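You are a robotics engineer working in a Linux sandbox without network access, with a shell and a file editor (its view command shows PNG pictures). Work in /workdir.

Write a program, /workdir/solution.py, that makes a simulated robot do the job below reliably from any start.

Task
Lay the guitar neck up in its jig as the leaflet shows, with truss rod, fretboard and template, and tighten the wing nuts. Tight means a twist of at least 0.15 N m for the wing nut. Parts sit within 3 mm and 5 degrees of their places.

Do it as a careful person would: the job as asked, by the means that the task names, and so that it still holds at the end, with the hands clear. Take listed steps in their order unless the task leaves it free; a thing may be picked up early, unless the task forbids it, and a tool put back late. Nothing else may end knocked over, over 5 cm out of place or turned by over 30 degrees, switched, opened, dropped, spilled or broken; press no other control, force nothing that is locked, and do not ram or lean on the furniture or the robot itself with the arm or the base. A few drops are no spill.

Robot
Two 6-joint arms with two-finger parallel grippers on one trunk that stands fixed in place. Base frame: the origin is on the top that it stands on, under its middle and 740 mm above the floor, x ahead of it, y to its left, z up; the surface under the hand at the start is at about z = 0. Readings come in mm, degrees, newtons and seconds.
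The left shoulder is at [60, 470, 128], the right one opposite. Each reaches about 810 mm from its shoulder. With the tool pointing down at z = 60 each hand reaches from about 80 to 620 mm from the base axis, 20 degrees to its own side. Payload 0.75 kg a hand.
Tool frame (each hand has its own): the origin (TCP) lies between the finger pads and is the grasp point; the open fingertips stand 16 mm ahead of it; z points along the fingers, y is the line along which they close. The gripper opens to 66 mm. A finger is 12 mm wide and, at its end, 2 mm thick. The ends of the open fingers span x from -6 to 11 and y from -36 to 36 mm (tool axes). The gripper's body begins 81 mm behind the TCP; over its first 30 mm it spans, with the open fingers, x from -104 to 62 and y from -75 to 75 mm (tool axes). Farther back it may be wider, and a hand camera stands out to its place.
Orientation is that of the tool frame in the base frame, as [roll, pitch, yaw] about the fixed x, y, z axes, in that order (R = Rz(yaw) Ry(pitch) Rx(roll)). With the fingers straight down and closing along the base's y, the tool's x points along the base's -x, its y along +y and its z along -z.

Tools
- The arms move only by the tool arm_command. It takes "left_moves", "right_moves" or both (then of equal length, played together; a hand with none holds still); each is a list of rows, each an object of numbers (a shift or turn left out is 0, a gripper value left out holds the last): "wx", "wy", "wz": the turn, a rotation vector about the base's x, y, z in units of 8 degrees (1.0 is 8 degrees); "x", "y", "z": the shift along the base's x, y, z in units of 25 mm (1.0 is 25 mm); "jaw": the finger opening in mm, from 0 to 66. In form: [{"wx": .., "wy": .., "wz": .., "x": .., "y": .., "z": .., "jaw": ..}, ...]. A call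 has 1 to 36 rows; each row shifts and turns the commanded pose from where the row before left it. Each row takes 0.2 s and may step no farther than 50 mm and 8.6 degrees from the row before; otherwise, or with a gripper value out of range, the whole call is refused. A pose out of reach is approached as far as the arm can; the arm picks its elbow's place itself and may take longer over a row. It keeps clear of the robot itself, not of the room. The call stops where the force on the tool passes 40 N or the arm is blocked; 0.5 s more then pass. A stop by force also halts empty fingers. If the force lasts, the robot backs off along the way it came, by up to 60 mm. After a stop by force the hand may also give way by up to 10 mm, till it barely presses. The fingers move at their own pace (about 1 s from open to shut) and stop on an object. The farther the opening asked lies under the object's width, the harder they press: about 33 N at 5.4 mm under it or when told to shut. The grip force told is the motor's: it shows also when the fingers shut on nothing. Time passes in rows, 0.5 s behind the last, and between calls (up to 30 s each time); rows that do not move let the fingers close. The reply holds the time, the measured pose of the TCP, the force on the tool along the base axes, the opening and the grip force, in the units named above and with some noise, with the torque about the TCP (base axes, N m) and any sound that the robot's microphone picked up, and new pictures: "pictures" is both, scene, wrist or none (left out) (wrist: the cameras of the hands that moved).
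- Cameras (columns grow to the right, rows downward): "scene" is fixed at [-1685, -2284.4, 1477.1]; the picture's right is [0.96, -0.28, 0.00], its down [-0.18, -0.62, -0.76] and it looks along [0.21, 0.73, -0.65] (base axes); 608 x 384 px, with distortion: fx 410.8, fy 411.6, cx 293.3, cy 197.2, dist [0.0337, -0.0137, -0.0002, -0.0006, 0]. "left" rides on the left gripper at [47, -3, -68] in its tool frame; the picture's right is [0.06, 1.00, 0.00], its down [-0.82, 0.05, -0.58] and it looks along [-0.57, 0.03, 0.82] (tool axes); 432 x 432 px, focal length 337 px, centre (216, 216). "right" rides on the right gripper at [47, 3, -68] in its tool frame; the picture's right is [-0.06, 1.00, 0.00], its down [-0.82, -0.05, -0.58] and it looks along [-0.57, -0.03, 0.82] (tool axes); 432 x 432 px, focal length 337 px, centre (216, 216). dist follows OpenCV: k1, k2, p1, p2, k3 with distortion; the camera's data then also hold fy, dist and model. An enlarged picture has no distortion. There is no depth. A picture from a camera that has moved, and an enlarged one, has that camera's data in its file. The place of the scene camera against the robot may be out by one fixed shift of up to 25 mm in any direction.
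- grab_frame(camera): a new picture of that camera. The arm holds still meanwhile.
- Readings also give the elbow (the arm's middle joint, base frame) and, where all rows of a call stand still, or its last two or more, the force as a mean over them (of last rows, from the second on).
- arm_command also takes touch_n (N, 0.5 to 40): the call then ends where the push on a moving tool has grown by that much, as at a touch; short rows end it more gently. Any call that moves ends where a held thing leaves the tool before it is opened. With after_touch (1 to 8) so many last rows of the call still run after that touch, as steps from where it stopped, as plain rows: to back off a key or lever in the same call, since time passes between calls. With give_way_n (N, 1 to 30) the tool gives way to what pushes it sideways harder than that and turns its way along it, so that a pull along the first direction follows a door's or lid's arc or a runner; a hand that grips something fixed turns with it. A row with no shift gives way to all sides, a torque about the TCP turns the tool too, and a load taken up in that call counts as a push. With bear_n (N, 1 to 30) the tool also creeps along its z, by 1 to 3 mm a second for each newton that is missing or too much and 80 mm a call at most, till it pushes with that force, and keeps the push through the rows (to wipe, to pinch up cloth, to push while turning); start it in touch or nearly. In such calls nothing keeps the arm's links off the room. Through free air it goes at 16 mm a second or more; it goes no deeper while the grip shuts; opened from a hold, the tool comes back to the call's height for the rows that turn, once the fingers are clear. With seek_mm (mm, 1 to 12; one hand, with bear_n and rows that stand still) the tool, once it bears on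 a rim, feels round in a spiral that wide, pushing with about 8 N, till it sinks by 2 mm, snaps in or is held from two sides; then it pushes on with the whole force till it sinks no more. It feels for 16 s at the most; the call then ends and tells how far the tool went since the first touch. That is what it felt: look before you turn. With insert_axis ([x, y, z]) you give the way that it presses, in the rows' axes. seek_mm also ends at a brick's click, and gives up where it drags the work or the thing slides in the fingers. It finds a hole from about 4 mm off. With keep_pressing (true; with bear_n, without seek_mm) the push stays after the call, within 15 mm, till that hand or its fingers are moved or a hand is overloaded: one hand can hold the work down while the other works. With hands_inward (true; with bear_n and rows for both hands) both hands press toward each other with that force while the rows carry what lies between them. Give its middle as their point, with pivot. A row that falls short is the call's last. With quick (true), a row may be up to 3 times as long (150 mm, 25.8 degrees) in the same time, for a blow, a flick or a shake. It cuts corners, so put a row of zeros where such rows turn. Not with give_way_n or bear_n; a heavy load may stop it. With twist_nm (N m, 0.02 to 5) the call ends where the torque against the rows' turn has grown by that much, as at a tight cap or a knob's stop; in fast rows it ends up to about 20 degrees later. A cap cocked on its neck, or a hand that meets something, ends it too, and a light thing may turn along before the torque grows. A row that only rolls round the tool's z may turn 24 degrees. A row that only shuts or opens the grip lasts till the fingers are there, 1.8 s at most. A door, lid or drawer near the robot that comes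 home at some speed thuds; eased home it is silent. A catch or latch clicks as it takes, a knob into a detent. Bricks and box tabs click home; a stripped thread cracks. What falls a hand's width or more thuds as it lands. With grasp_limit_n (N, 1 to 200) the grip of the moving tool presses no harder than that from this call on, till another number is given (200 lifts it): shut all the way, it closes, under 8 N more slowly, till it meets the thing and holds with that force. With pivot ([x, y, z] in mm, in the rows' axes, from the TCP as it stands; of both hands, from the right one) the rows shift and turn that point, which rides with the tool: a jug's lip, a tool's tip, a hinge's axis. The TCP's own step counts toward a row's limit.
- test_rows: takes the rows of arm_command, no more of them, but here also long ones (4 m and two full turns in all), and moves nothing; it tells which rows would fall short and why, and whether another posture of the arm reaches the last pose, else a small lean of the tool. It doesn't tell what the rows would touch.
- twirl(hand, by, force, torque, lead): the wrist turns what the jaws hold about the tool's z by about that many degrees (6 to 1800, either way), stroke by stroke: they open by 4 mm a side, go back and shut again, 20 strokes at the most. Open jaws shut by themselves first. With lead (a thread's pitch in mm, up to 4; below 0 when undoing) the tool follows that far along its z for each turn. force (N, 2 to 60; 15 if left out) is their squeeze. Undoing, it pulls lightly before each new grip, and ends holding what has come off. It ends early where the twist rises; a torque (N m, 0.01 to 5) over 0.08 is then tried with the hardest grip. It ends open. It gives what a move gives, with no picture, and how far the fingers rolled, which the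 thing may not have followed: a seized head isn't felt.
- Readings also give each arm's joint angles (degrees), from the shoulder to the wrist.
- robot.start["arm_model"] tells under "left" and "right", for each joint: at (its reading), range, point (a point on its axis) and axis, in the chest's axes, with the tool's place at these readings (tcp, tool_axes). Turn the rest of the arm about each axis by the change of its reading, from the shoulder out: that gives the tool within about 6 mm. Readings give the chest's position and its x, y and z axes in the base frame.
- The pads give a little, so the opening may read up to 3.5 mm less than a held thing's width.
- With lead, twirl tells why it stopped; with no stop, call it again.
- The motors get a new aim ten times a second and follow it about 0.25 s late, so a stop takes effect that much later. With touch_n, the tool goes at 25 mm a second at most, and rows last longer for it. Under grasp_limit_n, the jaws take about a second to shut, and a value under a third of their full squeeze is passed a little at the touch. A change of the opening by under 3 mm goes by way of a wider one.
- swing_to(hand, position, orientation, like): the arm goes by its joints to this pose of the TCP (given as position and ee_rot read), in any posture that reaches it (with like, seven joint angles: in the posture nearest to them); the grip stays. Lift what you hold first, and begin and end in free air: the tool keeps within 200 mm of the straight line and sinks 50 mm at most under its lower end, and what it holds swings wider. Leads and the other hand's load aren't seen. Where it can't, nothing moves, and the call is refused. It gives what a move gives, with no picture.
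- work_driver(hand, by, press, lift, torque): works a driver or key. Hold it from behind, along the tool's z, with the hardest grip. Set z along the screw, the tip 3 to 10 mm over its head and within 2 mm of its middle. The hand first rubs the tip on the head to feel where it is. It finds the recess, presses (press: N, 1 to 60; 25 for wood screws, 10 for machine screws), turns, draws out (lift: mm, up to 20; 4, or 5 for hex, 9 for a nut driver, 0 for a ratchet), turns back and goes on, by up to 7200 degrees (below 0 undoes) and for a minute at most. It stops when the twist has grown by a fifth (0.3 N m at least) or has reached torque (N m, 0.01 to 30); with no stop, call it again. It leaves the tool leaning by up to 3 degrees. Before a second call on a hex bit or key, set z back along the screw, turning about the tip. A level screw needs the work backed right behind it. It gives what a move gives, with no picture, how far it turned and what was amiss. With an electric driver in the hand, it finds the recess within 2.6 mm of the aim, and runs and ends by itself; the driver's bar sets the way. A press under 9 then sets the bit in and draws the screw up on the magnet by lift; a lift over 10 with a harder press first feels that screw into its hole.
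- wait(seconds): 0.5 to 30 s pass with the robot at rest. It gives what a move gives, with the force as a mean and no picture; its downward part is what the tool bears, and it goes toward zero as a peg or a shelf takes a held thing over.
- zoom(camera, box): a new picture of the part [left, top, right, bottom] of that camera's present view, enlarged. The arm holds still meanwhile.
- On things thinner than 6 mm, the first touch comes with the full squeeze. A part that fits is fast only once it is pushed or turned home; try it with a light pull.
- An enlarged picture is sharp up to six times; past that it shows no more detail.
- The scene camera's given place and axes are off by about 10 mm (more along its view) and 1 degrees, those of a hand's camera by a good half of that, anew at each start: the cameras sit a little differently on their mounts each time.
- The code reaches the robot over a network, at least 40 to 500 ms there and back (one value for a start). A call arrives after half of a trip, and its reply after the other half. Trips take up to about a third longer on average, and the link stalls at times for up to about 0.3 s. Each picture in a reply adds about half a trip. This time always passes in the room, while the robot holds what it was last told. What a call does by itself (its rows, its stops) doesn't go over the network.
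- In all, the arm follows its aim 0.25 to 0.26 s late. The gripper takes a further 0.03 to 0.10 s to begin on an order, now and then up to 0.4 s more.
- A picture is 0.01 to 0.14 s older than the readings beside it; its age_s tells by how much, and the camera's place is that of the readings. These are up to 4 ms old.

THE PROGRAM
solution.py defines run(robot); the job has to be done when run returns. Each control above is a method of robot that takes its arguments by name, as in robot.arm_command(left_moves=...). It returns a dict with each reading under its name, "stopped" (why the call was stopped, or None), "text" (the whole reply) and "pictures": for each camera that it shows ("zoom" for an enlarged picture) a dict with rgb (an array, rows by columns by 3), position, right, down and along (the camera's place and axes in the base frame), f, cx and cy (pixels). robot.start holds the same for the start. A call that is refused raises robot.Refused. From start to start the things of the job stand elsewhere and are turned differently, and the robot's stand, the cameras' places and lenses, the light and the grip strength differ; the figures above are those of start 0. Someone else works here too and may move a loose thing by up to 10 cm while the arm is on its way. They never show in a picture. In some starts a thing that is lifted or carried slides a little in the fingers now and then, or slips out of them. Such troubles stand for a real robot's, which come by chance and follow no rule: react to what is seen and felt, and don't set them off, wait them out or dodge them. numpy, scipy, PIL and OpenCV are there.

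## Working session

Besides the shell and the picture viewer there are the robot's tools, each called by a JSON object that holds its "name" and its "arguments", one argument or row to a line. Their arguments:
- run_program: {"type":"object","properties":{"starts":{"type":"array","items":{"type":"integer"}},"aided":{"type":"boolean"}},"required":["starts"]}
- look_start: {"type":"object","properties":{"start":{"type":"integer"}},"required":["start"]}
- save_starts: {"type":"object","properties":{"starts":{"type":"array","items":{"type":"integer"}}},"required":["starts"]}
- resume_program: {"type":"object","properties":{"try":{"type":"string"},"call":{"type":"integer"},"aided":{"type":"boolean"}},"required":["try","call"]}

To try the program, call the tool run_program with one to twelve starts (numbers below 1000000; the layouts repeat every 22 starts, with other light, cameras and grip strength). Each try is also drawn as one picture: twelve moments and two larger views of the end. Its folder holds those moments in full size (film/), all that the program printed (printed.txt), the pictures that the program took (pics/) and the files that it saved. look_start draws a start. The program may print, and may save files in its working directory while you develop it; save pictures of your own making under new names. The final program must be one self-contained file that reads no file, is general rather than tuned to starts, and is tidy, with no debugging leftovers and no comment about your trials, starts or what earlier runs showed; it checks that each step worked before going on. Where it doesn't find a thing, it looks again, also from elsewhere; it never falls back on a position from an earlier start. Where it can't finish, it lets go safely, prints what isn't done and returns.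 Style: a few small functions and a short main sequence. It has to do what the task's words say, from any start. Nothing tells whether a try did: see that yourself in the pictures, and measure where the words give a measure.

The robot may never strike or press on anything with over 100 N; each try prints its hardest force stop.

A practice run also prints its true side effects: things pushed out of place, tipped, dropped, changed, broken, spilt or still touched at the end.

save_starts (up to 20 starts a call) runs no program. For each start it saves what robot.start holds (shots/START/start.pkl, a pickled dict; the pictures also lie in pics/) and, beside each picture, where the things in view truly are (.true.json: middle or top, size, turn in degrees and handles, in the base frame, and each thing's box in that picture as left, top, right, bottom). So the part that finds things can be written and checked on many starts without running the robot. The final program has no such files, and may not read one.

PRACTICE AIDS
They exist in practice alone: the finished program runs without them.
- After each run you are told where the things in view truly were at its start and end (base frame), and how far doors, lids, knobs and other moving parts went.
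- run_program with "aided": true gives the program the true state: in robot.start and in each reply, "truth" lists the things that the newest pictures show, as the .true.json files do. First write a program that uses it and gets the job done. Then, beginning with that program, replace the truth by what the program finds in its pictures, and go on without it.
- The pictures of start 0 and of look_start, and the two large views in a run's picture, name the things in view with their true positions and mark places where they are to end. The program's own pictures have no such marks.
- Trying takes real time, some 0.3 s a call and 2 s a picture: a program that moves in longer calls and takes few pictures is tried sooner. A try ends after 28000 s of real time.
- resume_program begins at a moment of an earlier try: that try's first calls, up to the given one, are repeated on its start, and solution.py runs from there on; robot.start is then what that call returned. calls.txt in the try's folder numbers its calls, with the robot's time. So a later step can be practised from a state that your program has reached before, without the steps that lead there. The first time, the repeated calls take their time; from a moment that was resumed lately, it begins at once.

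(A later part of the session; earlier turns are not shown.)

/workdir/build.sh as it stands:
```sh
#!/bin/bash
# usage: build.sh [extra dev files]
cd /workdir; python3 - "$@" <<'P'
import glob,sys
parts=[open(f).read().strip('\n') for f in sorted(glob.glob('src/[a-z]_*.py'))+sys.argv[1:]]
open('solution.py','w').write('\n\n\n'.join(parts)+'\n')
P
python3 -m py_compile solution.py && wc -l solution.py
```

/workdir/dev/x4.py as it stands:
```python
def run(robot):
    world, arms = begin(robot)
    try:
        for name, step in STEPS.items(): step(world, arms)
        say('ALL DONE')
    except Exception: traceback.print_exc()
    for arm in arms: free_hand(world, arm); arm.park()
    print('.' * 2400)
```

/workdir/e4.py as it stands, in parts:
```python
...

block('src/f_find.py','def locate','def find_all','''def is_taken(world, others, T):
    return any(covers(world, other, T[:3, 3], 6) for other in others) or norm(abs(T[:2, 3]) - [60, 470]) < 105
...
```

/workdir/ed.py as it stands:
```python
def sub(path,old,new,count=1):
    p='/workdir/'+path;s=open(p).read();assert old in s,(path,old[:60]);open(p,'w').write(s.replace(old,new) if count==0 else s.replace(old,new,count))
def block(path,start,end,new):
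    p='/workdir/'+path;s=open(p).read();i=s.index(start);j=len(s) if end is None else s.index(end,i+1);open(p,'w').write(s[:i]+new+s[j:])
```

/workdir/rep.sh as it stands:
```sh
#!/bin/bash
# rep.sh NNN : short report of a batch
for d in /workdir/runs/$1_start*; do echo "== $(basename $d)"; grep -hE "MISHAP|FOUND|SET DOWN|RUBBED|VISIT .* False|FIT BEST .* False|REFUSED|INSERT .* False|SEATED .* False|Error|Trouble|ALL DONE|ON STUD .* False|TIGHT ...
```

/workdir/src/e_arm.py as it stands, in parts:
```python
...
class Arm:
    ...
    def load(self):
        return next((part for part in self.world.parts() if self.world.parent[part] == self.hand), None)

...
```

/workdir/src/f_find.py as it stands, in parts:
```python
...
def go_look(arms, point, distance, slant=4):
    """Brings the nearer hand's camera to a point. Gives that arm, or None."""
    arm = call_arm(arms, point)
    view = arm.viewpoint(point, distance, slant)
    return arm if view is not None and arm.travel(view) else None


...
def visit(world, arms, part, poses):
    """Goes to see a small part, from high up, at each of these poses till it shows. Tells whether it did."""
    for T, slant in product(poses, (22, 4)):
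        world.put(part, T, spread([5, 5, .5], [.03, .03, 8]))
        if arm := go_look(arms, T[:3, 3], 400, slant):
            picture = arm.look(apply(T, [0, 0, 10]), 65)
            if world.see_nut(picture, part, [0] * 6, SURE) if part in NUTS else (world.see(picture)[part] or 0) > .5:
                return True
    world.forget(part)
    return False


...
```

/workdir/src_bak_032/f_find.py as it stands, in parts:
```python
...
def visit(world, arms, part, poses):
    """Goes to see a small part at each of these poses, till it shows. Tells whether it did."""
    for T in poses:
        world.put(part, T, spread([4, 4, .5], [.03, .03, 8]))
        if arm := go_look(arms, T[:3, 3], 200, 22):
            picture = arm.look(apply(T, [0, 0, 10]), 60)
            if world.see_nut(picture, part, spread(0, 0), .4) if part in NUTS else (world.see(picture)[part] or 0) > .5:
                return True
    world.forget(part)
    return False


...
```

```bash
cd /workdir && python3 - <<'P'
from ed import *
sub('src/f_find.py','go_look(arms, T[:3, 3], 400, slant)','go_look(arms, T[:3, 3], 360, slant)')
sub('src/f_find.py','(22, 4)):','(4, 22)):')
sub('src/f_find.py','[0, 0, 10]), 65)','[0, 0, 10]), 60)')
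P
./build.sh && export OMP_NUM_THREADS=1 && python3 dev/fake.py 0 && python3 dev/fake.py 1; ./build.sh dev/dbg.py dev/x4.py
```

```text
1981 solution.py
2128 solution.py
```

{"name": "run_program", "arguments": {
  "starts": [70,71,72,73,74,75,76,77,78,79,80,81],
  "aided": true
}}

```text
start 70: the program ran to its end; ended at 1324 s after 733 calls; force stops 0; side effects: none; picture: runs/034_start70/film.png
truly, at the start (base frame, mm): routed neck blank middle [189.0, -27.0, 13.0], turned -90.0 degrees; truss rod middle [418.0, 136.0, 17.0], turned -89.0 degrees; locating pin middle [297.0, -469.0, 22.0], turned 88.0 degrees; drilled fretboard middle [481.0, 137.0, 15.0], turned -89.0 degrees; peghead template middle [459.0, -271.0, 15.0], turned -84.0 degrees; clamp bar middle [460.0, -140.0, 8.0], turned -92.0 degrees; clamp bar middle [574.0, -353.0, 8.0], turned -11.0 degrees; wing nut middle [337.0, 439.0, 9.0], turned 151.0 degrees; wing nut middle [303.0, 382.0, 9.0], turned 69.0 degrees; upper cross brace middle [318.0, 505.0, 8.0], turned 0.0 degrees; straight brace middle [468.0, 520.0, 8.0], turned -90.0 degrees; lower cross brace middle [318.0, 555.0, 8.0], turned 0.0 degrees; pin block middle [275.0, -469.0, 9.0], turned -92.0 degrees; template rest middle [460.0, -270.0, 6.0], turned -84.0 degrees; leaflet middle [641.0, 770.0, 133.0], turned -90.0 degrees; fretboard rest middle [456.0, 136.0, 6.0], turned -89.0 degrees
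truly, at the end (base frame, mm): routed neck blank middle [318.0, -37.0, 31.0], turned -90.0 degrees; drilled fretboard middle [317.0, 55.0, 43.0], turned -90.0 degrees; peghead template middle [315.0, -268.0, 37.0], turned -90.0 degrees; clamp bar middle [317.0, 169.0, 54.0], turned -90.0 degrees; clamp bar middle [319.0, -30.0, 54.0], turned 91.0 degrees; wing nut middle [272.0, -30.0, 71.0], turned 128.0 degrees; wing nut middle [364.0, -30.0, 71.0], turned -2.0 degrees; pin block middle [278.0, -468.0, 9.0], turned -91.0 degrees; upper cross brace middle [318.0, 505.0, 8.0], turned 0.0 degrees; lower cross brace middle [318.0, 555.0, 8.0], turned 0.0 degrees; straight brace middle [468.0, 520.0, 8.0], turned -90.0 degrees; template rest middle [460.0, -270.0, 6.0], turned -84.0 degrees; fretboard rest middle [456.0, 136.0, 6.0], turned -89.0 degrees
.1] M [0.03, 0.0, 0.04] w 54.6
[732 1322s] CHECKPOINT TIGHT nut 2 True cpu 49
[732 1322s] ALL DONE
........................................................................................................................................................................................................................................................................................................................................................................................................................................................................................................................................................................................................................................................................................................................................................................................................................................................................................................................................................................................................................................................................................................................................................................................................................................................................................................................................................................................................................................................................................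........................................................................................................................................................................................................................................................................................................................................................................................................................................................................................................................................................................................................................................................................................................................................................................................................................................................................................................................................................................................................

start 71: the program ran to its end; ended at 1380 s after 829 calls; force stops 0; side effects: none; picture: runs/034_start71/film.png
truly, at the start (base frame, mm): routed neck blank middle [192.0, -41.0, 13.0], turned -77.0 degrees; truss rod middle [467.0, 241.0, 17.0], turned -88.0 degrees; drilled fretboard middle [530.0, 243.0, 15.0], turned -88.0 degrees; peghead template middle [550.0, -288.0, 15.0], turned -105.0 degrees; clamp bar middle [504.0, -66.0, 8.0], turned -89.0 degrees; clamp bar middle [511.0, -127.0, 8.0], turned -99.0 degrees; fretboard rest middle [505.0, 242.0, 6.0], turned -88.0 degrees; pin block middle [390.0, -351.0, 9.0], turned -84.0 degrees; template rest middle [551.0, -288.0, 6.0], turned -105.0 degrees; leaflet middle [696.0, 56.0, 133.0], turned -88.0 degrees
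truly, at the end (base frame, mm): routed neck blank middle [367.0, 63.0, 31.0], turned -90.0 degrees; drilled fretboard middle [368.0, 157.0, 43.0], turned -90.0 degrees; peghead template middle [367.0, -167.0, 37.0], turned -90.0 degrees; clamp bar middle [369.0, 271.0, 54.0], turned -90.0 degrees; clamp bar middle [367.0, 71.0, 54.0], turned -90.0 degrees; wing nut middle [322.0, 70.0, 71.0], turned -132.0 degrees; wing nut middle [414.0, 270.0, 71.0], turned 90.0 degrees; pin block middle [390.0, -351.0, 9.0], turned -84.0 degrees; upper cross brace middle [368.0, 605.0, 8.0], turned 0.0 degrees; lower cross brace middle [368.0, 655.0, 8.0], turned 0.0 degrees; fretboard rest middle [505.0, 242.0, 6.0], turned -88.0 degrees; template rest middle [551.0, -288.0, 6.0], turned -105.0 degrees; string pack middle [318.0, -710.0, 9.0], turned -93.0 degrees; straight brace middle [518.0, 620.0, 8.0], turned -90.0 degrees
2] M [0.03, -0.05, 0.0] w 53.5
[828 1378s] CHECKPOINT TIGHT nut 2 True cpu 58
[828 1378s] ALL DONE
........................................................................................................................................................................................................................................................................................................................................................................................................................................................................................................................................................................................................................................................................................................................................................................................................................................................................................................................................................................................................................................................................................................................................................................................................................................................................................................................................................................................................................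........................................................................................................................................................................................................................................................................................................................................................................................................................................................................................................................................................................................................................................................................................................................................................................................................................................................................................................................................................................................................................................................................

start 72: the program ran to its end; ended at 1165 s after 702 calls; force stops 0; side effects: none; picture: runs/034_start72/film.png
truly, at the start (base frame, mm): routed neck blank middle [182.0, -6.0, 13.0], turned -97.0 degrees; truss rod middle [455.0, 321.0, 17.0], turned -89.0 degrees; locating pin middle [373.0, -242.0, 22.0], turned 115.0 degrees; drilled fretboard middle [518.0, 322.0, 15.0], turned -89.0 degrees; peghead template middle [498.0, -146.0, 15.0], turned -114.0 degrees; clamp bar middle [505.0, 34.0, 8.0], turned -94.0 degrees; clamp bar middle [520.0, -16.0, 8.0], turned -84.0 degrees; fretboard rest middle [493.0, 322.0, 6.0], turned -89.0 degrees; template rest middle [499.0, -145.0, 6.0], turned -114.0 degrees; pin block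 middle [353.0, -252.0, 9.0], turned -65.0 degrees; leaflet middle [699.0, 166.0, 133.0], turned -90.0 degrees
truly, at the end (base frame, mm): routed neck blank middle [368.0, 163.0, 31.0], turned -90.0 degrees; drilled fretboard middle [367.0, 256.0, 43.0], turned -90.0 degrees; peghead template middle [366.0, -67.0, 37.0], turned -90.0 degrees; clamp bar middle [367.0, 370.0, 54.0], turned -90.0 degrees; clamp bar middle [367.0, 169.0, 54.0], turned -90.0 degrees; wing nut middle [414.0, 370.0, 71.0], turned 120.0 degrees; wing nut middle [322.0, 170.0, 71.0], turned -52.0 degrees; wing nut middle [322.0, 370.0, 71.0], turned -14.0 degrees; pin block middle [351.0, -251.0, 9.0], turned -66.0 degrees; string pack middle [318.0, -610.0, 9.0], turned -93.0 degrees; fretboard rest middle [493.0, 322.0, 6.0], turned -89.0 degrees; upper cross brace middle [368.0, 705.0, 8.0], turned 0.0 degrees; template rest middle [499.0, -145.0, 6.0], turned -114.0 degrees; leaflet middle [507.0, -720.0, 133.0], turned -90.0 degrees; lower cross brace middle [368.0, 755.0, 8.0], turned 0.0 degrees
M [-0.03, -0.06, -0.01] w 54.2
[701 1163s] CHECKPOINT TIGHT nut 1 True cpu 43
[701 1163s] ALL DONE
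................................................................................................................................................................................................................................................................................................................................................................................................................................................................................................................................................................................................................................................................................................................................................................................................................................................................................................................................................................................................................................................................................................................................................................................................................................................................................................................................................................................................................................................................................................................................................................................................................................................................................................................................................................................................................................................................................................................................................................................................................................................................................................................................................................................................................................................................................................................................................................................................................................................................................................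

start 73: the program ran to its end; ended at 1295 s after 682 calls; force stops 0; side effects: none; picture: runs/034_start73/film.png
truly, at the start (base frame, mm): routed neck blank middle [215.0, 145.0, 13.0], turned -93.0 degrees; truss rod middle [468.0, 236.0, 17.0], turned -88.0 degrees; drilled fretboard middle [531.0, 238.0, 15.0], turned -88.0 degrees; peghead template middle [560.0, -280.0, 15.0], turned -69.0 degrees; clamp bar middle [517.0, -70.0, 8.0], turned -87.0 degrees; clamp bar middle [510.0, -116.0, 8.0], turned -89.0 degrees; wing nut middle [314.0, 472.0, 9.0], turned -160.0 degrees; wing nut middle [476.0, 554.0, 9.0], turned 173.0 degrees; wing nut middle [358.0, 540.0, 9.0], turned 12.0 degrees; wing nut middle [295.0, 530.0, 9.0], turned 149.0 degrees; fretboard rest middle [506.0, 237.0, 6.0], turned -88.0 degrees; pin block middle [233.0, -302.0, 9.0], turned -115.0 degrees; leaflet middle [691.0, 51.0, 133.0], turned -91.0 degrees; upper cross brace middle [368.0, 605.0, 8.0], turned 0.0 degrees; lower cross brace middle [368.0, 655.0, 8.0], turned 0.0 degrees
truly, at the end (base frame, mm): routed neck blank middle [368.0, 63.0, 31.0], turned -90.0 degrees; drilled fretboard middle [367.0, 155.0, 43.0], turned -90.0 degrees; peghead template middle [367.0, -167.0, 37.0], turned -90.0 degrees; clamp bar middle [368.0, 269.0, 54.0], turned 90.0 degrees; clamp bar middle [367.0, 70.0, 54.0], turned -89.0 degrees; wing nut middle [414.0, 270.0, 71.0], turned -41.0 degrees; wing nut middle [322.0, 70.0, 71.0], turned 117.0 degrees; wing nut middle [414.0, 70.0, 71.0], turned 85.0 degrees; wing nut middle [322.0, 270.0, 71.0], turned 128.0 degrees; pin block middle [232.0, -299.0, 9.0], turned -115.0 degrees; upper cross brace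 middle [368.0, 605.0, 8.0], turned 0.0 degrees; lower cross brace middle [368.0, 655.0, 8.0], turned 0.0 degrees; fretboard rest middle [506.0, 237.0, 6.0], turned -88.0 degrees; string pack middle [318.0, -710.0, 9.0], turned -93.0 degrees; template rest middle [560.0, -279.0, 6.0], turned -69.0 degrees; straight brace middle [518.0, 620.0, 8.0], turned -90.0 degrees
] M [-0.07, -0.04, 0.0] w 54.2
[681 1293s] CHECKPOINT TIGHT nut 2 True cpu 47
[681 1293s] ALL DONE
.........................................................................................................................................................................................................................................................................................................................................................................................................................................................................................................................................................................................................................................................................................................................................................................................................................................................................................................................................................................................................................................................................................................................................................................................................................................................................................................................................................................................................................................................................................................................................................................................................................................................................................................................................................................................................................................................................................................................................................................................................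.......................................................................................................................................................................................................................................................................................................................................................................................................................................................................................

start 74: the program ran to its end; ended at 1389 s after 740 calls; force stops 0; side effects: none; picture: runs/034_start74/film.png
truly, at the start (base frame, mm): routed neck blank middle [171.0, -18.0, 13.0], turned 94.0 degrees; truss rod middle [461.0, 125.0, 17.0], turned -88.0 degrees; drilled fretboard middle [524.0, 127.0, 15.0], turned -88.0 degrees; peghead template middle [568.0, -349.0, 15.0], turned -106.0 degrees; clamp bar middle [508.0, -162.0, 8.0], turned -93.0 degrees; clamp bar middle [513.0, -215.0, 8.0], turned -90.0 degrees; fretboard rest middle [499.0, 126.0, 6.0], turned -88.0 degrees; leaflet middle [697.0, -8.0, 133.0], turned -91.0 degrees; pin block middle [334.0, -463.0, 9.0], turned -80.0 degrees; template rest middle [569.0, -348.0, 6.0], turned -106.0 degrees
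truly, at the end (base frame, mm): routed neck blank middle [368.0, -38.0, 31.0], turned -90.0 degrees; drilled fretboard middle [368.0, 54.0, 43.0], turned -90.0 degrees; peghead template middle [366.0, -269.0, 37.0], turned -90.0 degrees; clamp bar middle [367.0, 169.0, 54.0], turned 90.0 degrees; clamp bar middle [368.0, -29.0, 54.0], turned -90.0 degrees; wing nut middle [414.0, -30.0, 71.0], turned -130.0 degrees; wing nut middle [414.0, 170.0, 71.0], turned -7.0 degrees; wing nut middle [322.0, -30.0, 71.0], turned 93.0 degrees; pin block middle [335.0, -462.0, 9.0], turned -80.0 degrees; lower cross brace middle [368.0, 555.0, 8.0], turned 0.0 degrees; template rest middle [569.0, -348.0, 6.0], turned -106.0 degrees; fretboard rest middle [499.0, 126.0, 6.0], turned -88.0 degrees
] M [-0.1, 0.05, -0.07] w 54.3
[739 1386s] CHECKPOINT TIGHT nut 2 True cpu 50
[739 1386s] ALL DONE
..............................................................................................................................................................................................................................................................................................................................................................................................................................................................................................................................................................................................................................................................................................................................................................................................................................................................................................................................................................................................................................................................................................................................................................................................................................................................................................................................................................................................................................................................................................................................................................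..................................................................................................................................................................................................................................................................................................................................................................................................................................................................................................................................................................................................................................................................................................................................................................................................................................................................................................................................

start 75: the program ran to its end; ended at 1279 s after 751 calls; force stops 0; side effects: none; picture: runs/034_start75/film.png
truly, at the start (base frame, mm): routed neck blank middle [151.0, -5.0, 13.0], turned 96.0 degrees; truss rod middle [474.0, 150.0, 17.0], turned -93.0 degrees; drilled fretboard middle [536.0, 146.0, 15.0], turned -93.0 degrees; peghead template middle [555.0, -386.0, 15.0], turned -115.0 degrees; clamp bar middle [507.0, -117.0, 8.0], turned -92.0 degrees; clamp bar middle [507.0, -194.0, 8.0], turned -84.0 degrees; wing nut middle [357.0, 337.0, 9.0], turned 167.0 degrees; fretboard rest middle [512.0, 147.0, 6.0], turned -93.0 degrees; pin block middle [340.0, -484.0, 9.0], turned -63.0 degrees; template rest middle [556.0, -385.0, 6.0], turned -115.0 degrees; leaflet middle [692.0, -30.0, 133.0], turned -90.0 degrees
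truly, at the end (base frame, mm): routed neck blank middle [367.0, -37.0, 31.0], turned -90.0 degrees; locating pin middle [384.0, 265.0, 43.0], turned -61.0 degrees; drilled fretboard middle [367.0, 56.0, 43.0], turned -90.0 degrees; peghead template middle [366.0, -267.0, 37.0], turned -90.0 degrees; clamp bar middle [367.0, 169.0, 54.0], turned 90.0 degrees; clamp bar middle [369.0, -29.0, 54.0], turned -90.0 degrees; wing nut middle [322.0, 170.0, 71.0], turned -106.0 degrees; wing nut middle [322.0, -30.0, 71.0], turned 109.0 degrees; pin block middle [341.0, -483.0, 9.0], turned -62.0 degrees; template rest middle [556.0, -385.0, 6.0], turned -115.0 degrees; fretboard rest middle [512.0, 147.0, 6.0], turned -93.0 degrees
 M [-0.06, -0.05, 0.02] w 54.0
[750 1277s] CHECKPOINT TIGHT nut 1 True cpu 51
[750 1277s] ALL DONE
..........................................................................................................................................................................................................................................................................................................................................................................................................................................................................................................................................................................................................................................................................................................................................................................................................................................................................................................................................................................................................................................................................................................................................................................................................................................................................................................................................................................................................................................................................................................................................................................................................................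......................................................................................................................................................................................................................................................................................................................................................................................................................................................................................................................................................................................................................................................................................................................................................................................................................................................................

start 76: the program ran to its end; ended at 1168 s after 716 calls; force stops 0; side effects: none; picture: runs/034_start76/film.png
truly, at the start (base frame, mm): routed neck blank middle [235.0, -42.0, 13.0], turned -91.0 degrees; truss rod middle [465.0, 125.0, 17.0], turned -86.0 degrees; locating pin middle [319.0, -462.0, 22.0], turned 107.0 degrees; drilled fretboard middle [528.0, 130.0, 15.0], turned -86.0 degrees; peghead template middle [492.0, -364.0, 15.0], turned -89.0 degrees; clamp bar middle [495.0, -182.0, 8.0], turned -130.0 degrees; clamp bar middle [611.0, -349.0, 8.0], turned 174.0 degrees; template rest middle [493.0, -363.0, 6.0], turned -89.0 degrees; pin block middle [298.0, -468.0, 9.0], turned -73.0 degrees; fretboard rest middle [503.0, 128.0, 6.0], turned -86.0 degrees
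truly, at the end (base frame, mm): routed neck blank middle [369.0, -38.0, 31.0], turned -90.0 degrees; drilled fretboard middle [369.0, 55.0, 43.0], turned -90.0 degrees; peghead template middle [368.0, -268.0, 37.0], turned -90.0 degrees; clamp bar middle [368.0, 170.0, 54.0], turned -90.0 degrees; clamp bar middle [367.0, -29.0, 54.0], turned -90.0 degrees; wing nut middle [322.0, -30.0, 71.0], turned -136.0 degrees; wing nut middle [414.0, -30.0, 71.0], turned 35.0 degrees; pin block middle [299.0, -467.0, 9.0], turned -73.0 degrees; upper cross brace middle [368.0, 505.0, 8.0], turned 0.0 degrees; lower cross brace middle [368.0, 555.0, 8.0], turned 0.0 degrees; template rest middle [493.0, -363.0, 6.0], turned -89.0 degrees; straight brace middle [518.0, 520.0, 8.0], turned -90.0 degrees; fretboard rest middle [503.0, 128.0, 6.0], turned -86.0 degrees
 M [0.05, -0.08, -0.02] w 53.9
[715 1166s] CHECKPOINT TIGHT nut 2 True cpu 50
[715 1166s] ALL DONE
......................................................................................................................................................................................................................................................................................................................................................................................................................................................................................................................................................................................................................................................................................................................................................................................................................................................................................................................................................................................................................................................................................................................................................................................................................................................................................................................................................................................................................................................................................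..........................................................................................................................................................................................................................................................................................................................................................................................................................................................................................................................................................................................................................................................................................................................................................................................................................................................................................................................................................................................................

start 77: the program ran to its end; ended at 1252 s after 752 calls; force stops 0; side effects: none; picture: runs/034_start77/film.png
truly, at the start (base frame, mm): routed neck blank middle [231.0, -6.0, 13.0], turned -90.0 degrees; truss rod middle [481.0, 157.0, 17.0], turned -90.0 degrees; drilled fretboard middle [544.0, 157.0, 15.0], turned -90.0 degrees; peghead template middle [556.0, -362.0, 15.0], turned -112.0 degrees; clamp bar middle [515.0, -162.0, 8.0], turned -82.0 degrees; clamp bar middle [506.0, -230.0, 8.0], turned -87.0 degrees; wing nut middle [417.0, 350.0, 9.0], turned 47.0 degrees; fretboard rest middle [519.0, 157.0, 6.0], turned -90.0 degrees; pin block middle [384.0, -456.0, 9.0], turned -74.0 degrees; template rest middle [557.0, -361.0, 6.0], turned -112.0 degrees; leaflet middle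 [692.0, -30.0, 133.0], turned -90.0 degrees
truly, at the end (base frame, mm): routed neck blank middle [368.0, -38.0, 31.0], turned -90.0 degrees; drilled fretboard middle [368.0, 55.0, 43.0], turned -90.0 degrees; peghead template middle [365.0, -268.0, 37.0], turned -90.0 degrees; clamp bar middle [367.0, 170.0, 54.0], turned 90.0 degrees; clamp bar middle [369.0, -29.0, 54.0], turned -90.0 degrees; wing nut middle [322.0, -30.0, 71.0], turned 124.0 degrees; wing nut middle [414.0, -30.0, 71.0], turned 0.0 degrees; pin block middle [385.0, -456.0, 9.0], turned -73.0 degrees; template rest middle [557.0, -361.0, 6.0], turned -112.0 degrees; fretboard rest middle [519.0, 157.0, 6.0], turned -90.0 degrees
 M [0.05, -0.05, -0.08] w 53.6
[751 1249s] CHECKPOINT TIGHT nut 0 True cpu 48
[751 1249s] ALL DONE
................................................................................................................................................................................................................................................................................................................................................................................................................................................................................................................................................................................................................................................................................................................................................................................................................................................................................................................................................................................................................................................................................................................................................................................................................................................................................................................................................................................................................................................................................................................................................................................................................................................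................................................................................................................................................................................................................................................................................................................................................................................................................................................................................................................................................................................................................................................................................................................................................................................................................................................

start 78: the program ran to its end; ended at 1132 s after 705 calls; force stops 0; side effects: none; picture: runs/034_start78/film.png
truly, at the start (base frame, mm): routed neck blank middle [155.0, 73.0, 13.0], turned 81.0 degrees; truss rod middle [467.0, 124.0, 17.0], turned -85.0 degrees; locating pin middle [378.0, -461.0, 22.0], turned 84.0 degrees; drilled fretboard middle [530.0, 129.0, 15.0], turned -85.0 degrees; peghead template middle [502.0, -356.0, 15.0], turned -90.0 degrees; clamp bar middle [489.0, -189.0, 8.0], turned 18.0 degrees; clamp bar middle [658.0, -300.0, 8.0], turned 155.0 degrees; wing nut middle [542.0, 412.0, 9.0], turned 126.0 degrees; wing nut middle [429.0, 450.0, 9.0], turned -179.0 degrees; upper cross brace middle [368.0, 505.0, 8.0], turned 0.0 degrees; lower cross brace middle [368.0, 555.0, 8.0], turned 0.0 degrees; straight brace middle [518.0, 520.0, 8.0], turned -90.0 degrees; template rest middle [503.0, -355.0,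 6.0], turned -90.0 degrees; pin block middle [400.0, -463.0, 9.0], turned -96.0 degrees; fretboard rest middle [505.0, 127.0, 6.0], turned -85.0 degrees
truly, at the end (base frame, mm): routed neck blank middle [368.0, -37.0, 31.0], turned -90.0 degrees; drilled fretboard middle [368.0, 56.0, 43.0], turned -90.0 degrees; peghead template middle [367.0, -268.0, 37.0], turned -90.0 degrees; clamp bar middle [367.0, 169.0, 54.0], turned -90.0 degrees; clamp bar middle [369.0, -29.0, 54.0], turned 90.0 degrees; wing nut middle [322.0, -30.0, 71.0], turned 115.0 degrees; wing nut middle [322.0, 170.0, 71.0], turned -90.0 degrees; pin block middle [403.0, -463.0, 9.0], turned -96.0 degrees; upper cross brace middle [368.0, 505.0, 8.0], turned 0.0 degrees; lower cross brace middle [368.0, 555.0, 8.0], turned 0.0 degrees; template rest middle [503.0, -355.0, 6.0], turned -90.0 degrees; fretboard rest middle [505.0, 127.0, 6.0], turned -85.0 degrees
 M [-0.03, -0.01, 0.05] w 54.0
[704 1130s] CHECKPOINT TIGHT nut 0 True cpu 49
[704 1130s] ALL DONE
..............................................................................................................................................................................................................................................................................................................................................................................................................................................................................................................................................................................................................................................................................................................................................................................................................................................................................................................................................................................................................................................................................................................................................................................................................................................................................................................................................................................................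..................................................................................................................................................................................................................................................................................................................................................................................................................................................................................................................................................................................................................................................................................................................................................................................................................................................................................................................................................................................................................................................................................................

start 79: the program ran to its end; ended at 1207 s after 709 calls; force stops 0; side effects: none; picture: runs/034_start79/film.png
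truly, at the start (base frame, mm): routed neck blank middle [178.0, 5.0, 13.0], turned -79.0 degrees; truss rod middle [474.0, 344.0, 17.0], turned -91.0 degrees; drilled fretboard middle [537.0, 343.0, 15.0], turned -91.0 degrees; peghead template middle [517.0, -189.0, 15.0], turned -101.0 degrees; clamp bar middle [509.0, 73.0, 8.0], turned -84.0 degrees; clamp bar middle [509.0, -49.0, 8.0], turned -94.0 degrees; wing nut middle [343.0, 630.0, 9.0], turned 104.0 degrees; wing nut middle [94.0, 605.0, 9.0], turned -146.0 degrees; wing nut middle [203.0, 519.0, 9.0], turned -74.0 degrees; wing nut middle [391.0, 622.0, 9.0], turned 121.0 degrees; string pack middle [318.0, -610.0, 9.0], turned -93.0 degrees; leaflet middle [507.0, -720.0, 133.0], turned -90.0 degrees; fretboard rest middle [512.0, 343.0, 6.0], turned -91.0 degrees; leaflet middle [694.0, 188.0, 133.0], turned -92.0 degrees
truly, at the end (base frame, mm): routed neck blank middle [369.0, 163.0, 31.0], turned -90.0 degrees; locating pin middle [385.0, 465.0, 43.0], turned 120.0 degrees; drilled fretboard middle [368.0, 255.0, 43.0], turned -90.0 degrees; peghead template middle [368.0, -67.0, 37.0], turned -90.0 degrees; clamp bar middle [369.0, 371.0, 54.0], turned -90.0 degrees; clamp bar middle [368.0, 170.0, 54.0], turned -91.0 degrees; wing nut middle [322.0, 370.0, 71.0], turned 22.0 degrees; wing nut middle [322.0, 170.0, 71.0], turned 90.0 degrees; wing nut middle [414.0, 370.0, 71.0], turned -61.0 degrees; pin block middle [360.0, -217.0, 9.0], turned -89.0 degrees; string pack middle [318.0, -610.0, 9.0], turned -93.0 degrees; fretboard rest middle [512.0, 343.0, 6.0], turned -91.0 degrees; upper cross brace middle [368.0, 705.0, 8.0], turned 0.0 degrees; template rest middle [518.0, -188.0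, 6.0], turned -101.0 degrees; leaflet middle [507.0, -720.0, 133.0], turned -90.0 degrees; lower cross brace middle [368.0, 755.0, 8.0], turned 0.0 degrees
7] M [0.0, -0.09, 0.07] w 53.4
[708 1205s] CHECKPOINT TIGHT nut 2 True cpu 50
[708 1205s] ALL DONE
................................................................................................................................................................................................................................................................................................................................................................................................................................................................................................................................................................................................................................................................................................................................................................................................................................................................................................................................................................................................................................................................................................................................................................................................................................................................................................................................................................................................................................................................................................................................................................................................................................................................................................................................................................................................................................................................................................................................................................................................................................................................................................................................................................................................................................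................................................................................................................................................................................................................................................................

start 80: the program ran to its end; ended at 1226 s after 714 calls; force stops 0; side effects: none; picture: runs/034_start80/film.png
truly, at the start (base frame, mm): routed neck blank middle [182.0, 24.0, 13.0], turned 103.0 degrees; truss rod middle [458.0, 227.0, 17.0], turned -88.0 degrees; drilled fretboard middle [521.0, 229.0, 15.0], turned -88.0 degrees; peghead template middle [494.0, -303.0, 15.0], turned -94.0 degrees; clamp bar middle [514.0, -67.0, 8.0], turned -78.0 degrees; clamp bar middle [589.0, -221.0, 8.0], turned 168.0 degrees; fretboard rest middle [496.0, 228.0, 6.0], turned -88.0 degrees; pin block middle [323.0, -357.0, 9.0], turned -101.0 degrees; leaflet middle [692.0, 70.0, 133.0], turned -90.0 degrees
truly, at the end (base frame, mm): routed neck blank middle [368.0, 62.0, 31.0], turned -90.0 degrees; drilled fretboard middle [368.0, 154.0, 43.0], turned -90.0 degrees; peghead template middle [367.0, -168.0, 37.0], turned -90.0 degrees; clamp bar middle [367.0, 269.0, 54.0], turned 90.0 degrees; clamp bar middle [368.0, 71.0, 54.0], turned 90.0 degrees; wing nut middle [414.0, 70.0, 71.0], turned -91.0 degrees; wing nut middle [322.0, 70.0, 71.0], turned 135.0 degrees; pin block middle [325.0, -355.0, 9.0], turned -100.0 degrees; upper cross brace middle [368.0, 605.0, 8.0], turned 0.0 degrees; template rest middle [495.0, -302.0, 6.0], turned -94.0 degrees; lower cross brace middle [368.0, 655.0, 8.0], turned 0.0 degrees; fretboard rest middle [496.0, 228.0, 6.0], turned -88.0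 degrees; string pack middle [318.0, -710.0, 9.0], turned -93.0 degrees; straight brace middle [518.0, 620.0, 8.0], turned -90.0 degrees
.2] M [-0.08, 0.0, 0.0] w 53.9
[713 1223s] CHECKPOINT TIGHT nut 2 True cpu 45
[713 1223s] ALL DONE
....................................................................................................................................................................................................................................................................................................................................................................................................................................................................................................................................................................................................................................................................................................................................................................................................................................................................................................................................................................................................................................................................................................................................................................................................................................................................................................................................................................................................................................................................................................................................................................................................................................................................................................................................................................................................................................................................................................................................................................................................................................................................................................................................................................................................................................................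............................................................................................................................................................................................................................................

start 81: the program ran to its end; ended at 1526 s after 822 calls; force stops 0; side effects: none; picture: runs/034_start81/film.png
truly, at the start (base frame, mm): routed neck blank middle [219.0, -86.0, 13.0], turned -94.0 degrees; truss rod middle [467.0, 189.0, 17.0], turned -89.0 degrees; drilled fretboard middle [530.0, 190.0, 15.0], turned -89.0 degrees; peghead template middle [532.0, -321.0, 15.0], turned -82.0 degrees; clamp bar middle [526.0, -98.0, 8.0], turned -104.0 degrees; clamp bar middle [520.0, -160.0, 8.0], turned -91.0 degrees; template rest middle [533.0, -319.0, 6.0], turned -82.0 degrees; pin block middle [390.0, -431.0, 9.0], turned -79.0 degrees; fretboard rest middle [505.0, 189.0, 6.0], turned -89.0 degrees
truly, at the end (base frame, mm): routed neck blank middle [368.0, 13.0, 31.0], turned -90.0 degrees; drilled fretboard middle [368.0, 106.0, 43.0], turned -90.0 degrees; peghead template middle [366.0, -217.0, 37.0], turned -90.0 degrees; clamp bar middle [368.0, 219.0, 54.0], turned 90.0 degrees; clamp bar middle [368.0, 21.0, 54.0], turned -90.0 degrees; wing nut middle [414.0, 20.0, 71.0], turned -90.0 degrees; wing nut middle [322.0, 20.0, 71.0], turned -54.0 degrees; pin block middle [395.0, -430.0, 9.0], turned -79.0 degrees; upper cross brace middle [368.0, 555.0, 8.0], turned 0.0 degrees; lower cross brace middle [368.0, 605.0, 8.0], turned 0.0 degrees; template rest middle [533.0, -319.0, 6.0], turned -82.0 degrees; straight brace middle [518.0, 570.0, 8.0], turned -90.0 degrees; fretboard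 rest middle [505.0, 189.0, 6.0], turned -89.0 degrees
4] M [0.08, 0.01, 0.09] w 54.3
[821 1523s] CHECKPOINT TIGHT nut 0 True cpu 49
[821 1523s] ALL DONE
......................................................................................................................................................................................................................................................................................................................................................................................................................................................................................................................................................................................................................................................................................................................................................................................................................................................................................................................................................................................................................................................................................................................................................................................................................................................................................................................................................................................................................................................................................................................................................................................................................................................................................................................................................................................................................................................................................................................................................................................................................................................................................................................................................................................................................................................................................................................................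..........................................................................................................................................................
```

```bash
cd /workdir && cp -r src src_bak_034 && ./rep.sh 034
```

```text
== 034_start70
[133 205s] SET DOWN pin 0 (168.9,-0.4,0.0 yaw 0.18 tilt 0.00)
[267 400s] INSERT template False [-0.93  0.1   9.58  0.13  0.46 -0.26]
[305 471s] SET DOWN bar 1 (170.1,-0.6,0.0 yaw 59.88 tilt 0.00)
[507 858s] SET DOWN nut 2 (168.7,1.4,0.0 yaw -0.14 tilt 0.00)
[732 1322s] ALL DONE
== 034_start71
[58 85s] MISHAP Slipped slips from the fingers in arrive < <genexpr> < send < settle < _settle < come_over < line_up < lower_into < put_in
[59 86s] MISHAP Slipped slips from the fingers in arrive < <genexpr> < send < set_jaw < free_hand
[70 100s] FOUND AGAIN neck (369.1,58.7,18.6 yaw -89.93 tilt 0.22) TRUE neck [368.0, 63.0, 31.0] yaw -90.0 tilt 0 z [18.0, 44.0]
[84 124s] MISHAP Mishap tips in the fingers in lower_into < put_in
[97 142s] SET DOWN neck (367.2,58.4,17.7 yaw -89.81 tilt 0.00)
[104 148s] FOUND AGAIN neck (367.9,58.1,18.8 yaw -89.93 tilt 0.21) TRUE neck [367.0, 62.0, 31.0] yaw -90.0 tilt 0 z [18.0, 44.0]
[199 285s] SET DOWN pin 0 (199.2,0.6,0.0 yaw -0.28 tilt 0.00)
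[359 504s] INSERT bar 0 False [ 2.71  2.   26.59  0.71 -0.21  0.18]
[552 852s] SET DOWN nut 3 (199.2,1.7,0.0 yaw 59.82 tilt 0.00)
[641 1003s] SET DOWN nut 0 (197.8,0.6,0.0 yaw -179.64 tilt 0.00)
[828 1378s] ALL DONE
== 034_start72
[134 190s] SET DOWN pin 0 (200.8,-0.5,0.0 yaw 0.01 tilt 0.00)
[547 867s] SET DOWN nut 2 (199.7,1.4,0.0 yaw 30.21 tilt 0.00)
[701 1163s] ALL DONE
== 034_start73
[118 188s] SET DOWN pin 0 (214.0,-0.5,0.0 yaw -0.13 tilt 0.00)
[245 384s] INSERT template False [ 0.34  0.48  8.93  0.04  0.05 -0.27]
[271 426s] REFUSED swing_to it found no way there; nothing moved
[280 446s] SET DOWN bar 1 (216.2,0.5,0.0 yaw 59.47 tilt 0.00)
[681 1293s] ALL DONE
== 034_start74
[125 202s] SET DOWN pin 0 (213.3,0.2,0.0 yaw 0.02 tilt 0.00)
[258 403s] INSERT template False [-1.15  0.74  9.68  0.13  0.1   0.08]
[295 474s] SET DOWN bar 1 (214.7,1.1,0.0 yaw -150.27 tilt 0.00)
[501 864s] SET DOWN nut 2 (213.5,0.0,0.0 yaw -149.94 tilt 0.00)
[739 1386s] ALL DONE
== 034_start75
[62 94s] INSERT neck False [-0.77 -0.26  4.17 -0.22  0.05 -0.09]
[149 216s] SET DOWN pin 0 (214.3,-0.1,0.0 yaw 0.05 tilt 0.00)
[282 395s] INSERT template False [-1.14  0.52  9.36  0.27  0.19 -0.14]
[315 448s] SET DOWN bar 0 (214.2,1.1,0.0 yaw -0.31 tilt 0.00)
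[521 816s] SET DOWN nut 0 (214.9,0.8,0.0 yaw -149.79 tilt 0.00)
[750 1277s] ALL DONE
== 034_start76
[62 86s] INSERT neck False [-0.22 -0.59  3.62 -0.07 -0.2  -0.03]
[140 201s] SET DOWN pin 0 (214.5,-20.7,0.0 yaw 0.22 tilt 0.00)
[290 397s] SET DOWN bar 0 (213.8,-19.8,0.0 yaw -150.35 tilt 0.00)
[345 468s] INSERT bar 1 False [-0.56 -0.17 26.46  0.04  0.21 -0.01]
[556 862s] SET DOWN nut 0 (200.8,1.6,0.0 yaw -119.53 tilt 0.00)
[715 1166s] ALL DONE
== 034_start77
[118 160s] SET DOWN pin 0 (198.9,0.2,0.0 yaw -0.16 tilt 0.00)
[264 356s] INSERT template False [-0.99  0.21  9.43  0.27  0.47 -0.  ]
[301 421s] SET DOWN bar 1 (199.6,0.4,0.0 yaw -0.18 tilt 0.00)
[519 786s] SET DOWN nut 0 (199.3,1.3,0.0 yaw 30.27 tilt 0.00)
[751 1249s] ALL DONE
== 034_start78
[118 163s] SET DOWN pin 0 (199.3,0.1,0.0 yaw -0.28 tilt 0.00)
[244 320s] INSERT template False [ 0.19  0.02  9.02  0.03 -0.23 -0.2 ]
[274 371s] SET DOWN bar 0 (199.8,1.1,0.0 yaw -150.11 tilt 0.00)
[470 700s] SET DOWN nut 3 (199.8,-0.5,0.0 yaw -149.90 tilt 0.00)
[704 1130s] ALL DONE
== 034_start79
[33 49s] VISIT nut 3 False
[122 178s] SET DOWN pin 0 (199.4,0.5,0.0 yaw 0.06 tilt 0.00)
[264 372s] MISHAP Mishap is not where it was in make_sure < take < fetch < pick_for < put_in
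[273 381s] FOUND AGAIN bar 1 (518.0,32.4,2.2 yaw 94.65 tilt 1.01) TRUE bar 1 [522.0, 35.0, 8.0] yaw -85.0 tilt 0 z [0.0, 16.0]
[474 749s] SET DOWN nut 1 (199.8,1.6,0.0 yaw 90.07 tilt 0.00)
[558 904s] SET DOWN nut 3 (199.5,1.8,0.0 yaw 30.00 tilt 0.00)
[708 1205s] ALL DONE
== 034_start80
[120 179s] SET DOWN pin 0 (199.5,-0.6,0.0 yaw -0.04 tilt 0.00)
[282 410s] SET DOWN bar 1 (200.9,0.7,0.0 yaw 0.02 tilt 0.00)
[347 504s] INSERT bar 0 False [-1.35  0.2  26.77  0.49  0.43  0.06]
[713 1223s] ALL DONE
== 034_start81
[98 154s] INSERT rod False [ 0.21 -0.1   9.3  -0.01 -0.25  0.26]
[145 229s] SET DOWN pin 0 (215.2,0.2,0.0 yaw -0.23 tilt 0.00)
[326 518s] SET DOWN bar 1 (216.3,4.4,0.0 yaw -0.20 tilt 0.00)
[821 1523s] ALL DONE
```

View /workdir/runs/034_start77/film.png

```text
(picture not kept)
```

```bash
cd /workdir && for d in runs/034_start*; do echo "$(basename $d): $(grep -E 'SEATED (neck|board|template|rod)' $d/printed.txt | sed 's/.*SEATED //' | tr -s ' ' | tr '\n' ' ')"; done; grep -h "TURN nut . 0.3" runs/034_start7[0-3]/printed.txt | cut -c1-220; ls runs/034_start77/film; python3 -c "
import json;d=json.load(open('/workdir/shots/0/pics/000_scene.true.json'));print(json.dumps(d)[:3000])"
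```

```text
034_start70: neck True [-0.2 -0.21 -0.02 0.06 -0.02 -0.22] rod True [ 0.1 -0.01 0.01 0. -0.01 0.3 ] board True [ 0.62 -0.34 0.01 0.01 0.02 0.11] template True [ 1.61 -0.64 0.04 0.17 0.01 -0.14] 
034_start71: neck True [ 0.2 -0.35 0.05 0.03 -0.02 -0.05] rod True [ 0. 0.41 0.03 -0.01 -0.01 0.27] board True [ 0.56 0.3 -0.03 -0.07 0. 0.18] template True [ 0.4 0.21 0.03 -0.07 0. 0.09] 
034_start72: neck True [-0.09 -0.31 -0.01 0.06 0.01 0.01] rod True [-0.01 0.64 0.06 -0.01 -0.02 0.42] board True [-0.12 -0.33 -0.14 0.02 -0. 0.08] template True [ 0.26 -0.4 -0.03 0.09 0.01 -0.2 ] 
034_start73: neck True [-0.01 -0.24 -0.02 0.1 0.04 0.01] rod True [ 0.78 -0.22 0.08 0. -0.03 0.32] board True [ 1.52 -0.54 -0.13 0.04 0.03 0.1 ] template True [ 0.16 0.22 -0.06 -0. 0. -0.16] 
034_start74: neck True [ 0.34 -0.17 -0. 0.02 -0. -0.07] rod True [ 0.63 -0.24 0.06 0.01 -0.03 0.33] board True [ 0.96 0.03 -0.02 -0.04 0.01 0.19] template True [ 1.01 -0.29 -0.02 0.01 0.01 0.03] 
034_start75: neck True [-0.15 0.06 0.06 0.01 0.01 -0.13] rod True [ 0.42 0.16 0.06 -0. -0.02 0.25] board True [ 0.23 -0.33 -0.01 0.01 0.01 0.08] template True [-0.01 -0.42 -0. 0.11 0.01 -0.13] 
034_start76: neck True [ 0.39 -0.33 -0.05 0.08 -0.02 -0.08] rod True [-0.04 -0.07 -0.01 0. 0. -0.01] board True [0.98 0.2 0.03 0.05 0.01 0.2 ] template True [ 0.55 1.08 0.01 0.02 -0. -0.03] 
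034_start77: neck True [ 0.29 0.08 0.04 0.02 0.01 -0.09] rod True [ 0.41 0.04 0.06 -0. -0.02 0.3 ] board True [ 1.28 0.01 -0.06 -0.01 0.01 0.06] template True [ 0.53 -0.97 -0.09 0.03 0.01 -0.18] 
034_start78: neck True [-0.62 -0.14 -0.05 0.06 -0.03 -0.18] rod True [ 0.04 -0.19 -0.01 0. -0. 0.04] board True [0.47 0.19 0.08 0.05 0.01 0.25] template True [ 1.4 0.22 0.01 0.09 0.01 -0.25] 
034_start79: neck True [-0.24 0.19 0.02 0.05 0.01 0.12] rod True [-0.01 0.49 0.05 -0.01 -0.01 0.31] board True [ 0.8 0.71 -0.03 0.05 0.01 0.08] template True [ 0.17 0.38 0.06 0.05 0. -0.02] 
034_start80: neck True [ 0.74 -0.28 0.06 0.01 -0. -0.03] rod True [ 0.06 -0.03 0. 0. -0.01 0.24] board True [ 0.87 -0.27 -0.08 -0.01 0. -0.09] template True [ 0.23 0.33 0.01 -0.03 0.01 -0.2 ] 
034_start81: neck True [-0.49 -0.13 0.08 0.01 0.02 -0.02] rod True [-0. 0.4 0.03 -0.01 -0.01 0.26] board True [ 0.2 -0.17 -0. -0.03 0.01 -0.03] template True [ 0.14 -0.08 -0.08 -0.05 0. -0.1 ] 
[645 1151s] TURN nut 3 0.3 True z -0.0 tool [362.28 172.16  80.35] give [0. 0. 0. 0. 0. 0.] F [0.8, -1.5, 0.2] M [0.15, -0.04, -0.03] w 12.7 roll -19.7
[668 1197s] TURN nut 1 0.3 True z -0.5 tool [271.43 171.92  82.14] give [0. 0. 0. 0. 0. 0.] F [-0.7, 0.9, -0.7] M [0.01, -0.13, 0.03] w 12.4 roll 61.1
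[687 1232s] TURN nut 0 0.3 False z 0.8 tool [274.08 -25.93  79.69] give [ 2.01  1.46 -2.32  0.5   0.19  0.74] F [2.9, -3.6, 6.4] M [0.2, 0.12, 0.1] w 12.6 roll 41.6
[703 1264s] TURN nut 0 0.3 True z -0.1 tool [272.44 -28.86  81.66] give [0. 0. 0. 0. 0. 0.] F [-0.4, 1.2, 0.0] M [0.0, -0.09, 0.07] w 12.5 roll 11.0
[727 1315s] TURN nut 2 0.3 True z 0.2 tool [362.63 -27.09  79.56] give [0. 0. 0. 0. 0. 0.] F [-0.7, -0.7, 0.0] M [0.07, -0.22, 0.16] w 13.2 roll -86.9
[727 1182s] TURN nut 3 0.3 True z -0.8 tool [413.87  67.12  80.69] give [0. 0. 0. 0. 0. 0.] F [0.7, -2.0, 3.6] M [0.02, -0.01, 0.04] w 12.7 roll -8.7
[750 1231s] TURN nut 0 0.3 False z -0.7 tool [321.95  66.29  82.91] give [-1.09 -0.06 -1.7  -0.11  0.03  1.45] F [0.8, -1.1, 4.7] M [0.05, 0.18, 0.41] w 13.0 roll -87.4
[763 1252s] TURN nut 0 0.3 True z -0.0 tool [322.09  66.21  81.26] give [0. 0. 0. 0. 0. 0.] F [0.0, 2.4, -1.6] M [-0.03, -0.05, 0.0] w 12.9 roll -79.0
[788 1300s] TURN nut 1 0.3 True z -0.6 tool [322.44 265.17  82.65] give [0. 0. 0. 0. 0. 0.] F [0.8, -1.3, -1.1] M [0.19, -0.06, 0.19] w 14.2 roll 12.6
[810 1346s] TURN nut 2 0.3 False z -0.5 tool [413.32 265.47  82.06] give [-0.73 -1.34 -1.9  -0.14  0.06  1.38] F [1.0, -1.1, 6.3] M [0.02, -0.05, 0.4] w 13.1 roll 75.8
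[823 1372s] TURN nut 2 0.3 True z 0.1 tool [415.07 268.35  80.91] give [0. 0. 0. 0. 0. 0.] F [-1.2, 1.0, -0.3] M [-0.09, 0.03, 0.16] w 13.6 roll -87.4
[626 1022s] TURN nut 0 0.3 True z -0.8 tool [326.26 367.02  81.64] give [0. 0. 0. 0. 0. 0.] F [0.4, -0.4, 2.5] M [0.04, 0.01, 0.09] w 12.7 roll 19.7
[652 1069s] TURN nut 2 0.3 True z -0.3 tool [324.05 165.12  82.49] give [0. 0. 0. 0. 0. 0.] F [-1.0, 0.8, -1.0] M [0.02, -0.19, 0.14] w 12.9 roll 35.4
[674 1113s] TURN nut 3 0.3 True z -0.6 tool [416.22 165.36  80.32] give [0. 0. 0. 0. 0. 0.] F [-0.1, 0.2, 0.0] M [-0.08, -0.08, 0.0] w 12.4 roll 4.6
[696 1157s] TURN nut 1 0.3 True z -0.4 tool [418.49 365.78  80.87] give [0. 0. 0. 0. 0. 0.] F [0.0, 0.5, 1.2] M [0.03, 0.01, 0.12] w 12.5 roll 70.6
[599 1117s] TURN nut 0 0.3 True z -0.1 tool [326.76 271.46  81.45] give [0. 0. 0. 0. 0. 0.] F [0.0, 0.3, 1.7] M [0.03, -0.05, 0.15] w 13.4 roll 50.2
[624 1169s] TURN nut 1 0.3 True z 0.2 tool [329.09  73.31  79.61] give [0. 0. 0. 0. 0. 0.] F [-0.4, 0.9, 0.0] M [-0.16, -0.07, 0.06] w 12.6 roll 34.8
[646 1217s] TURN nut 3 0.3 True z -0.1 tool [421.42  73.94  80.46] give [0. 0. 0. 0. 0. 0.] F [-4.8, 5.8, -3.9] M [-0.17, -0.09, 0.0] w 12.9 roll 74.4
[676 1286s] TURN nut 2 0.3 True z -0.2 tool [418.65 273.24  81.89] give [0. 0. 0. 0. 0. 0.] F [-1.9, 1.2, -0.4] M [-0.05, -0.1, 0.0] w 12.8 roll 38.9
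00_0s.png
01_48s.png
02_84s.png
03_135s.png
04_191s.png
05_301s.png
06_427s.png
07_618s.png
08_724s.png
09_892s.png
10_1043s.png
11_1252s.png
{"time_s": 0.0, "things": [{"name": "routed neck blank", "centre": [237.0, 136.0, 13.0], "size": [655.0, 84.0, 26.0], "yaw": -89.0, "tilt": 0, "foot_top_z": [0.0, 26.0], "box": [419, 77, 477, 121]}, {"name": "truss rod", "centre": [473.0, 351.0, 17.0], "size": [428.0, 9.0, 9.0], "yaw": -90.0, "tilt": 0, "foot_top_z": [12.0, 21.0], "box": [442, 70, 474, 93]}, {"name": "locating pin", "centre": [358.0, -274.0, 22.0], "size": [6.0, 6.0, 26.0], "yaw": 111.0, "tilt": 0, "foot_top_z": [9.0, 35.0]}, {"name": "locating pin", "centre": [399.0, -258.0, 22.0], "size": [6.0, 6.0, 26.0], "yaw": 111.0, "tilt": 0, "foot_top_z": [9.0, 35.0]}, {"name": "drilled fretboard", "centre": [536.0, 351.0, 15.0], "size": [465.0, 54.0, 6.0], "yaw": -90.0, "tilt": 0, "foot_top_z": [12.0, 18.0], "box": [445, 68, 484, 94]}, {"name": "peghead template", "centre": [486.0, -149.0, 15.0], "size": [172.0, 70.0, 6.0], "yaw": -90.0, "tilt": 0, "foot_top_z": [12.0, 18.0], "box": [490, 105, 508, 116]}, {"name": "clamp bar", "centre": [626.0, -204.0, 8.0], "size": [24.0, 116.0, 16.0], "yaw": 58.0, "tilt": 0, "foot_top_z": [0.0, 16.0], "box": [511, 109, 529, 115]}, {"name": "clamp bar", "centre": [515.0, 47.0, 8.0], "size": [24.0, 116.0, 16.0], "yaw": -86.0, "tilt": 0, "foot_top_z": [0.0, 16.0], "box": [477, 96, 485, 101]}, {"name": "pin block", "centre": [378.0, -266.0, 9.0], "size": [32.0, 90.0, 18.0], "yaw": -69.0, "tilt": 0, "foot_top_z": [0.0, 18.0], "box": [489, 118, 502, 126]}, {"name": "template rest", "centre": [487.0, -148.0, 6.0], "size": [92.0, 60.0, 12.0], "yaw": -90.0, "tilt": 0, "foot_top_z": [0.0, 12.0]}, {"name": "fretboard rest", "centre": [511.0, 351.0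, 6.0], "size": [312.0, 120.0, 12.0], "yaw": -90.0, "tilt": 0, "foot_top_z": [0.0, 12.0], "box": [444, 73, 480, 92]}, {"name": "leaflet", "centre": [695.0, 136.0, 133.0], "size": [420.0, 193.0, 265.0], "yaw": -91.0, "tilt": 0, "foot_top_z": [0.0, 265.0], "box": [471, 46, 536, 106]}]}
```

```bash
cd /workdir && for d in runs/02[3-9]_start* runs/03[0-2]_start*; do if ! grep -q "ALL DONE" $d/printed.txt; then echo "$(basename $d): $(grep -E 'Trouble|Error' $d/printed.txt | tail -1 | cut -c1-100)"; fi; done; ls runs | sed 's/_.*//' | uniq -c | tail -14
```

```text
023_start13: <run_path>.Trouble: pin 1 is lost
023_start17: <run_path>.Trouble: rod is not where it was
023_start20: <run_path>.Trouble: pin 0 is not where it was
023_start4: <run_path>.Trouble: not found: template
024_start17: 
026_start3: <run_path>.Trouble: nut 3 is lost
026_start5: <run_path>.Trouble: rod is not where it was
026_start6: <run_path>.Trouble: rod cannot be gripped
027_start3: <run_path>.Trouble: nut 3 is hard to get at
029_start24: <run_path>.Trouble: nut 0 does not get tight
030_start33: <run_path>.Trouble: nut 2 does not run down its stud
031_start47: <run_path>.Trouble: rod cannot be gripped
031_start51: <run_path>.Trouble: not tight: nut 1
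031_start52: <run_path>.Trouble: rod is out of reach
032_start57: <run_path>.Trouble: nut 3 is lost
032_start67: <run_path>.Trouble: nut 1 is lost
032_start68: <run_path>.Trouble: rod does not lie right
      2 021
      4 022
      8 023
      1 024
      4 025
      8 026
      4 027
      4 028
      8 029
     12 030
     12 031
     12 032
     12 033
     12 034
```

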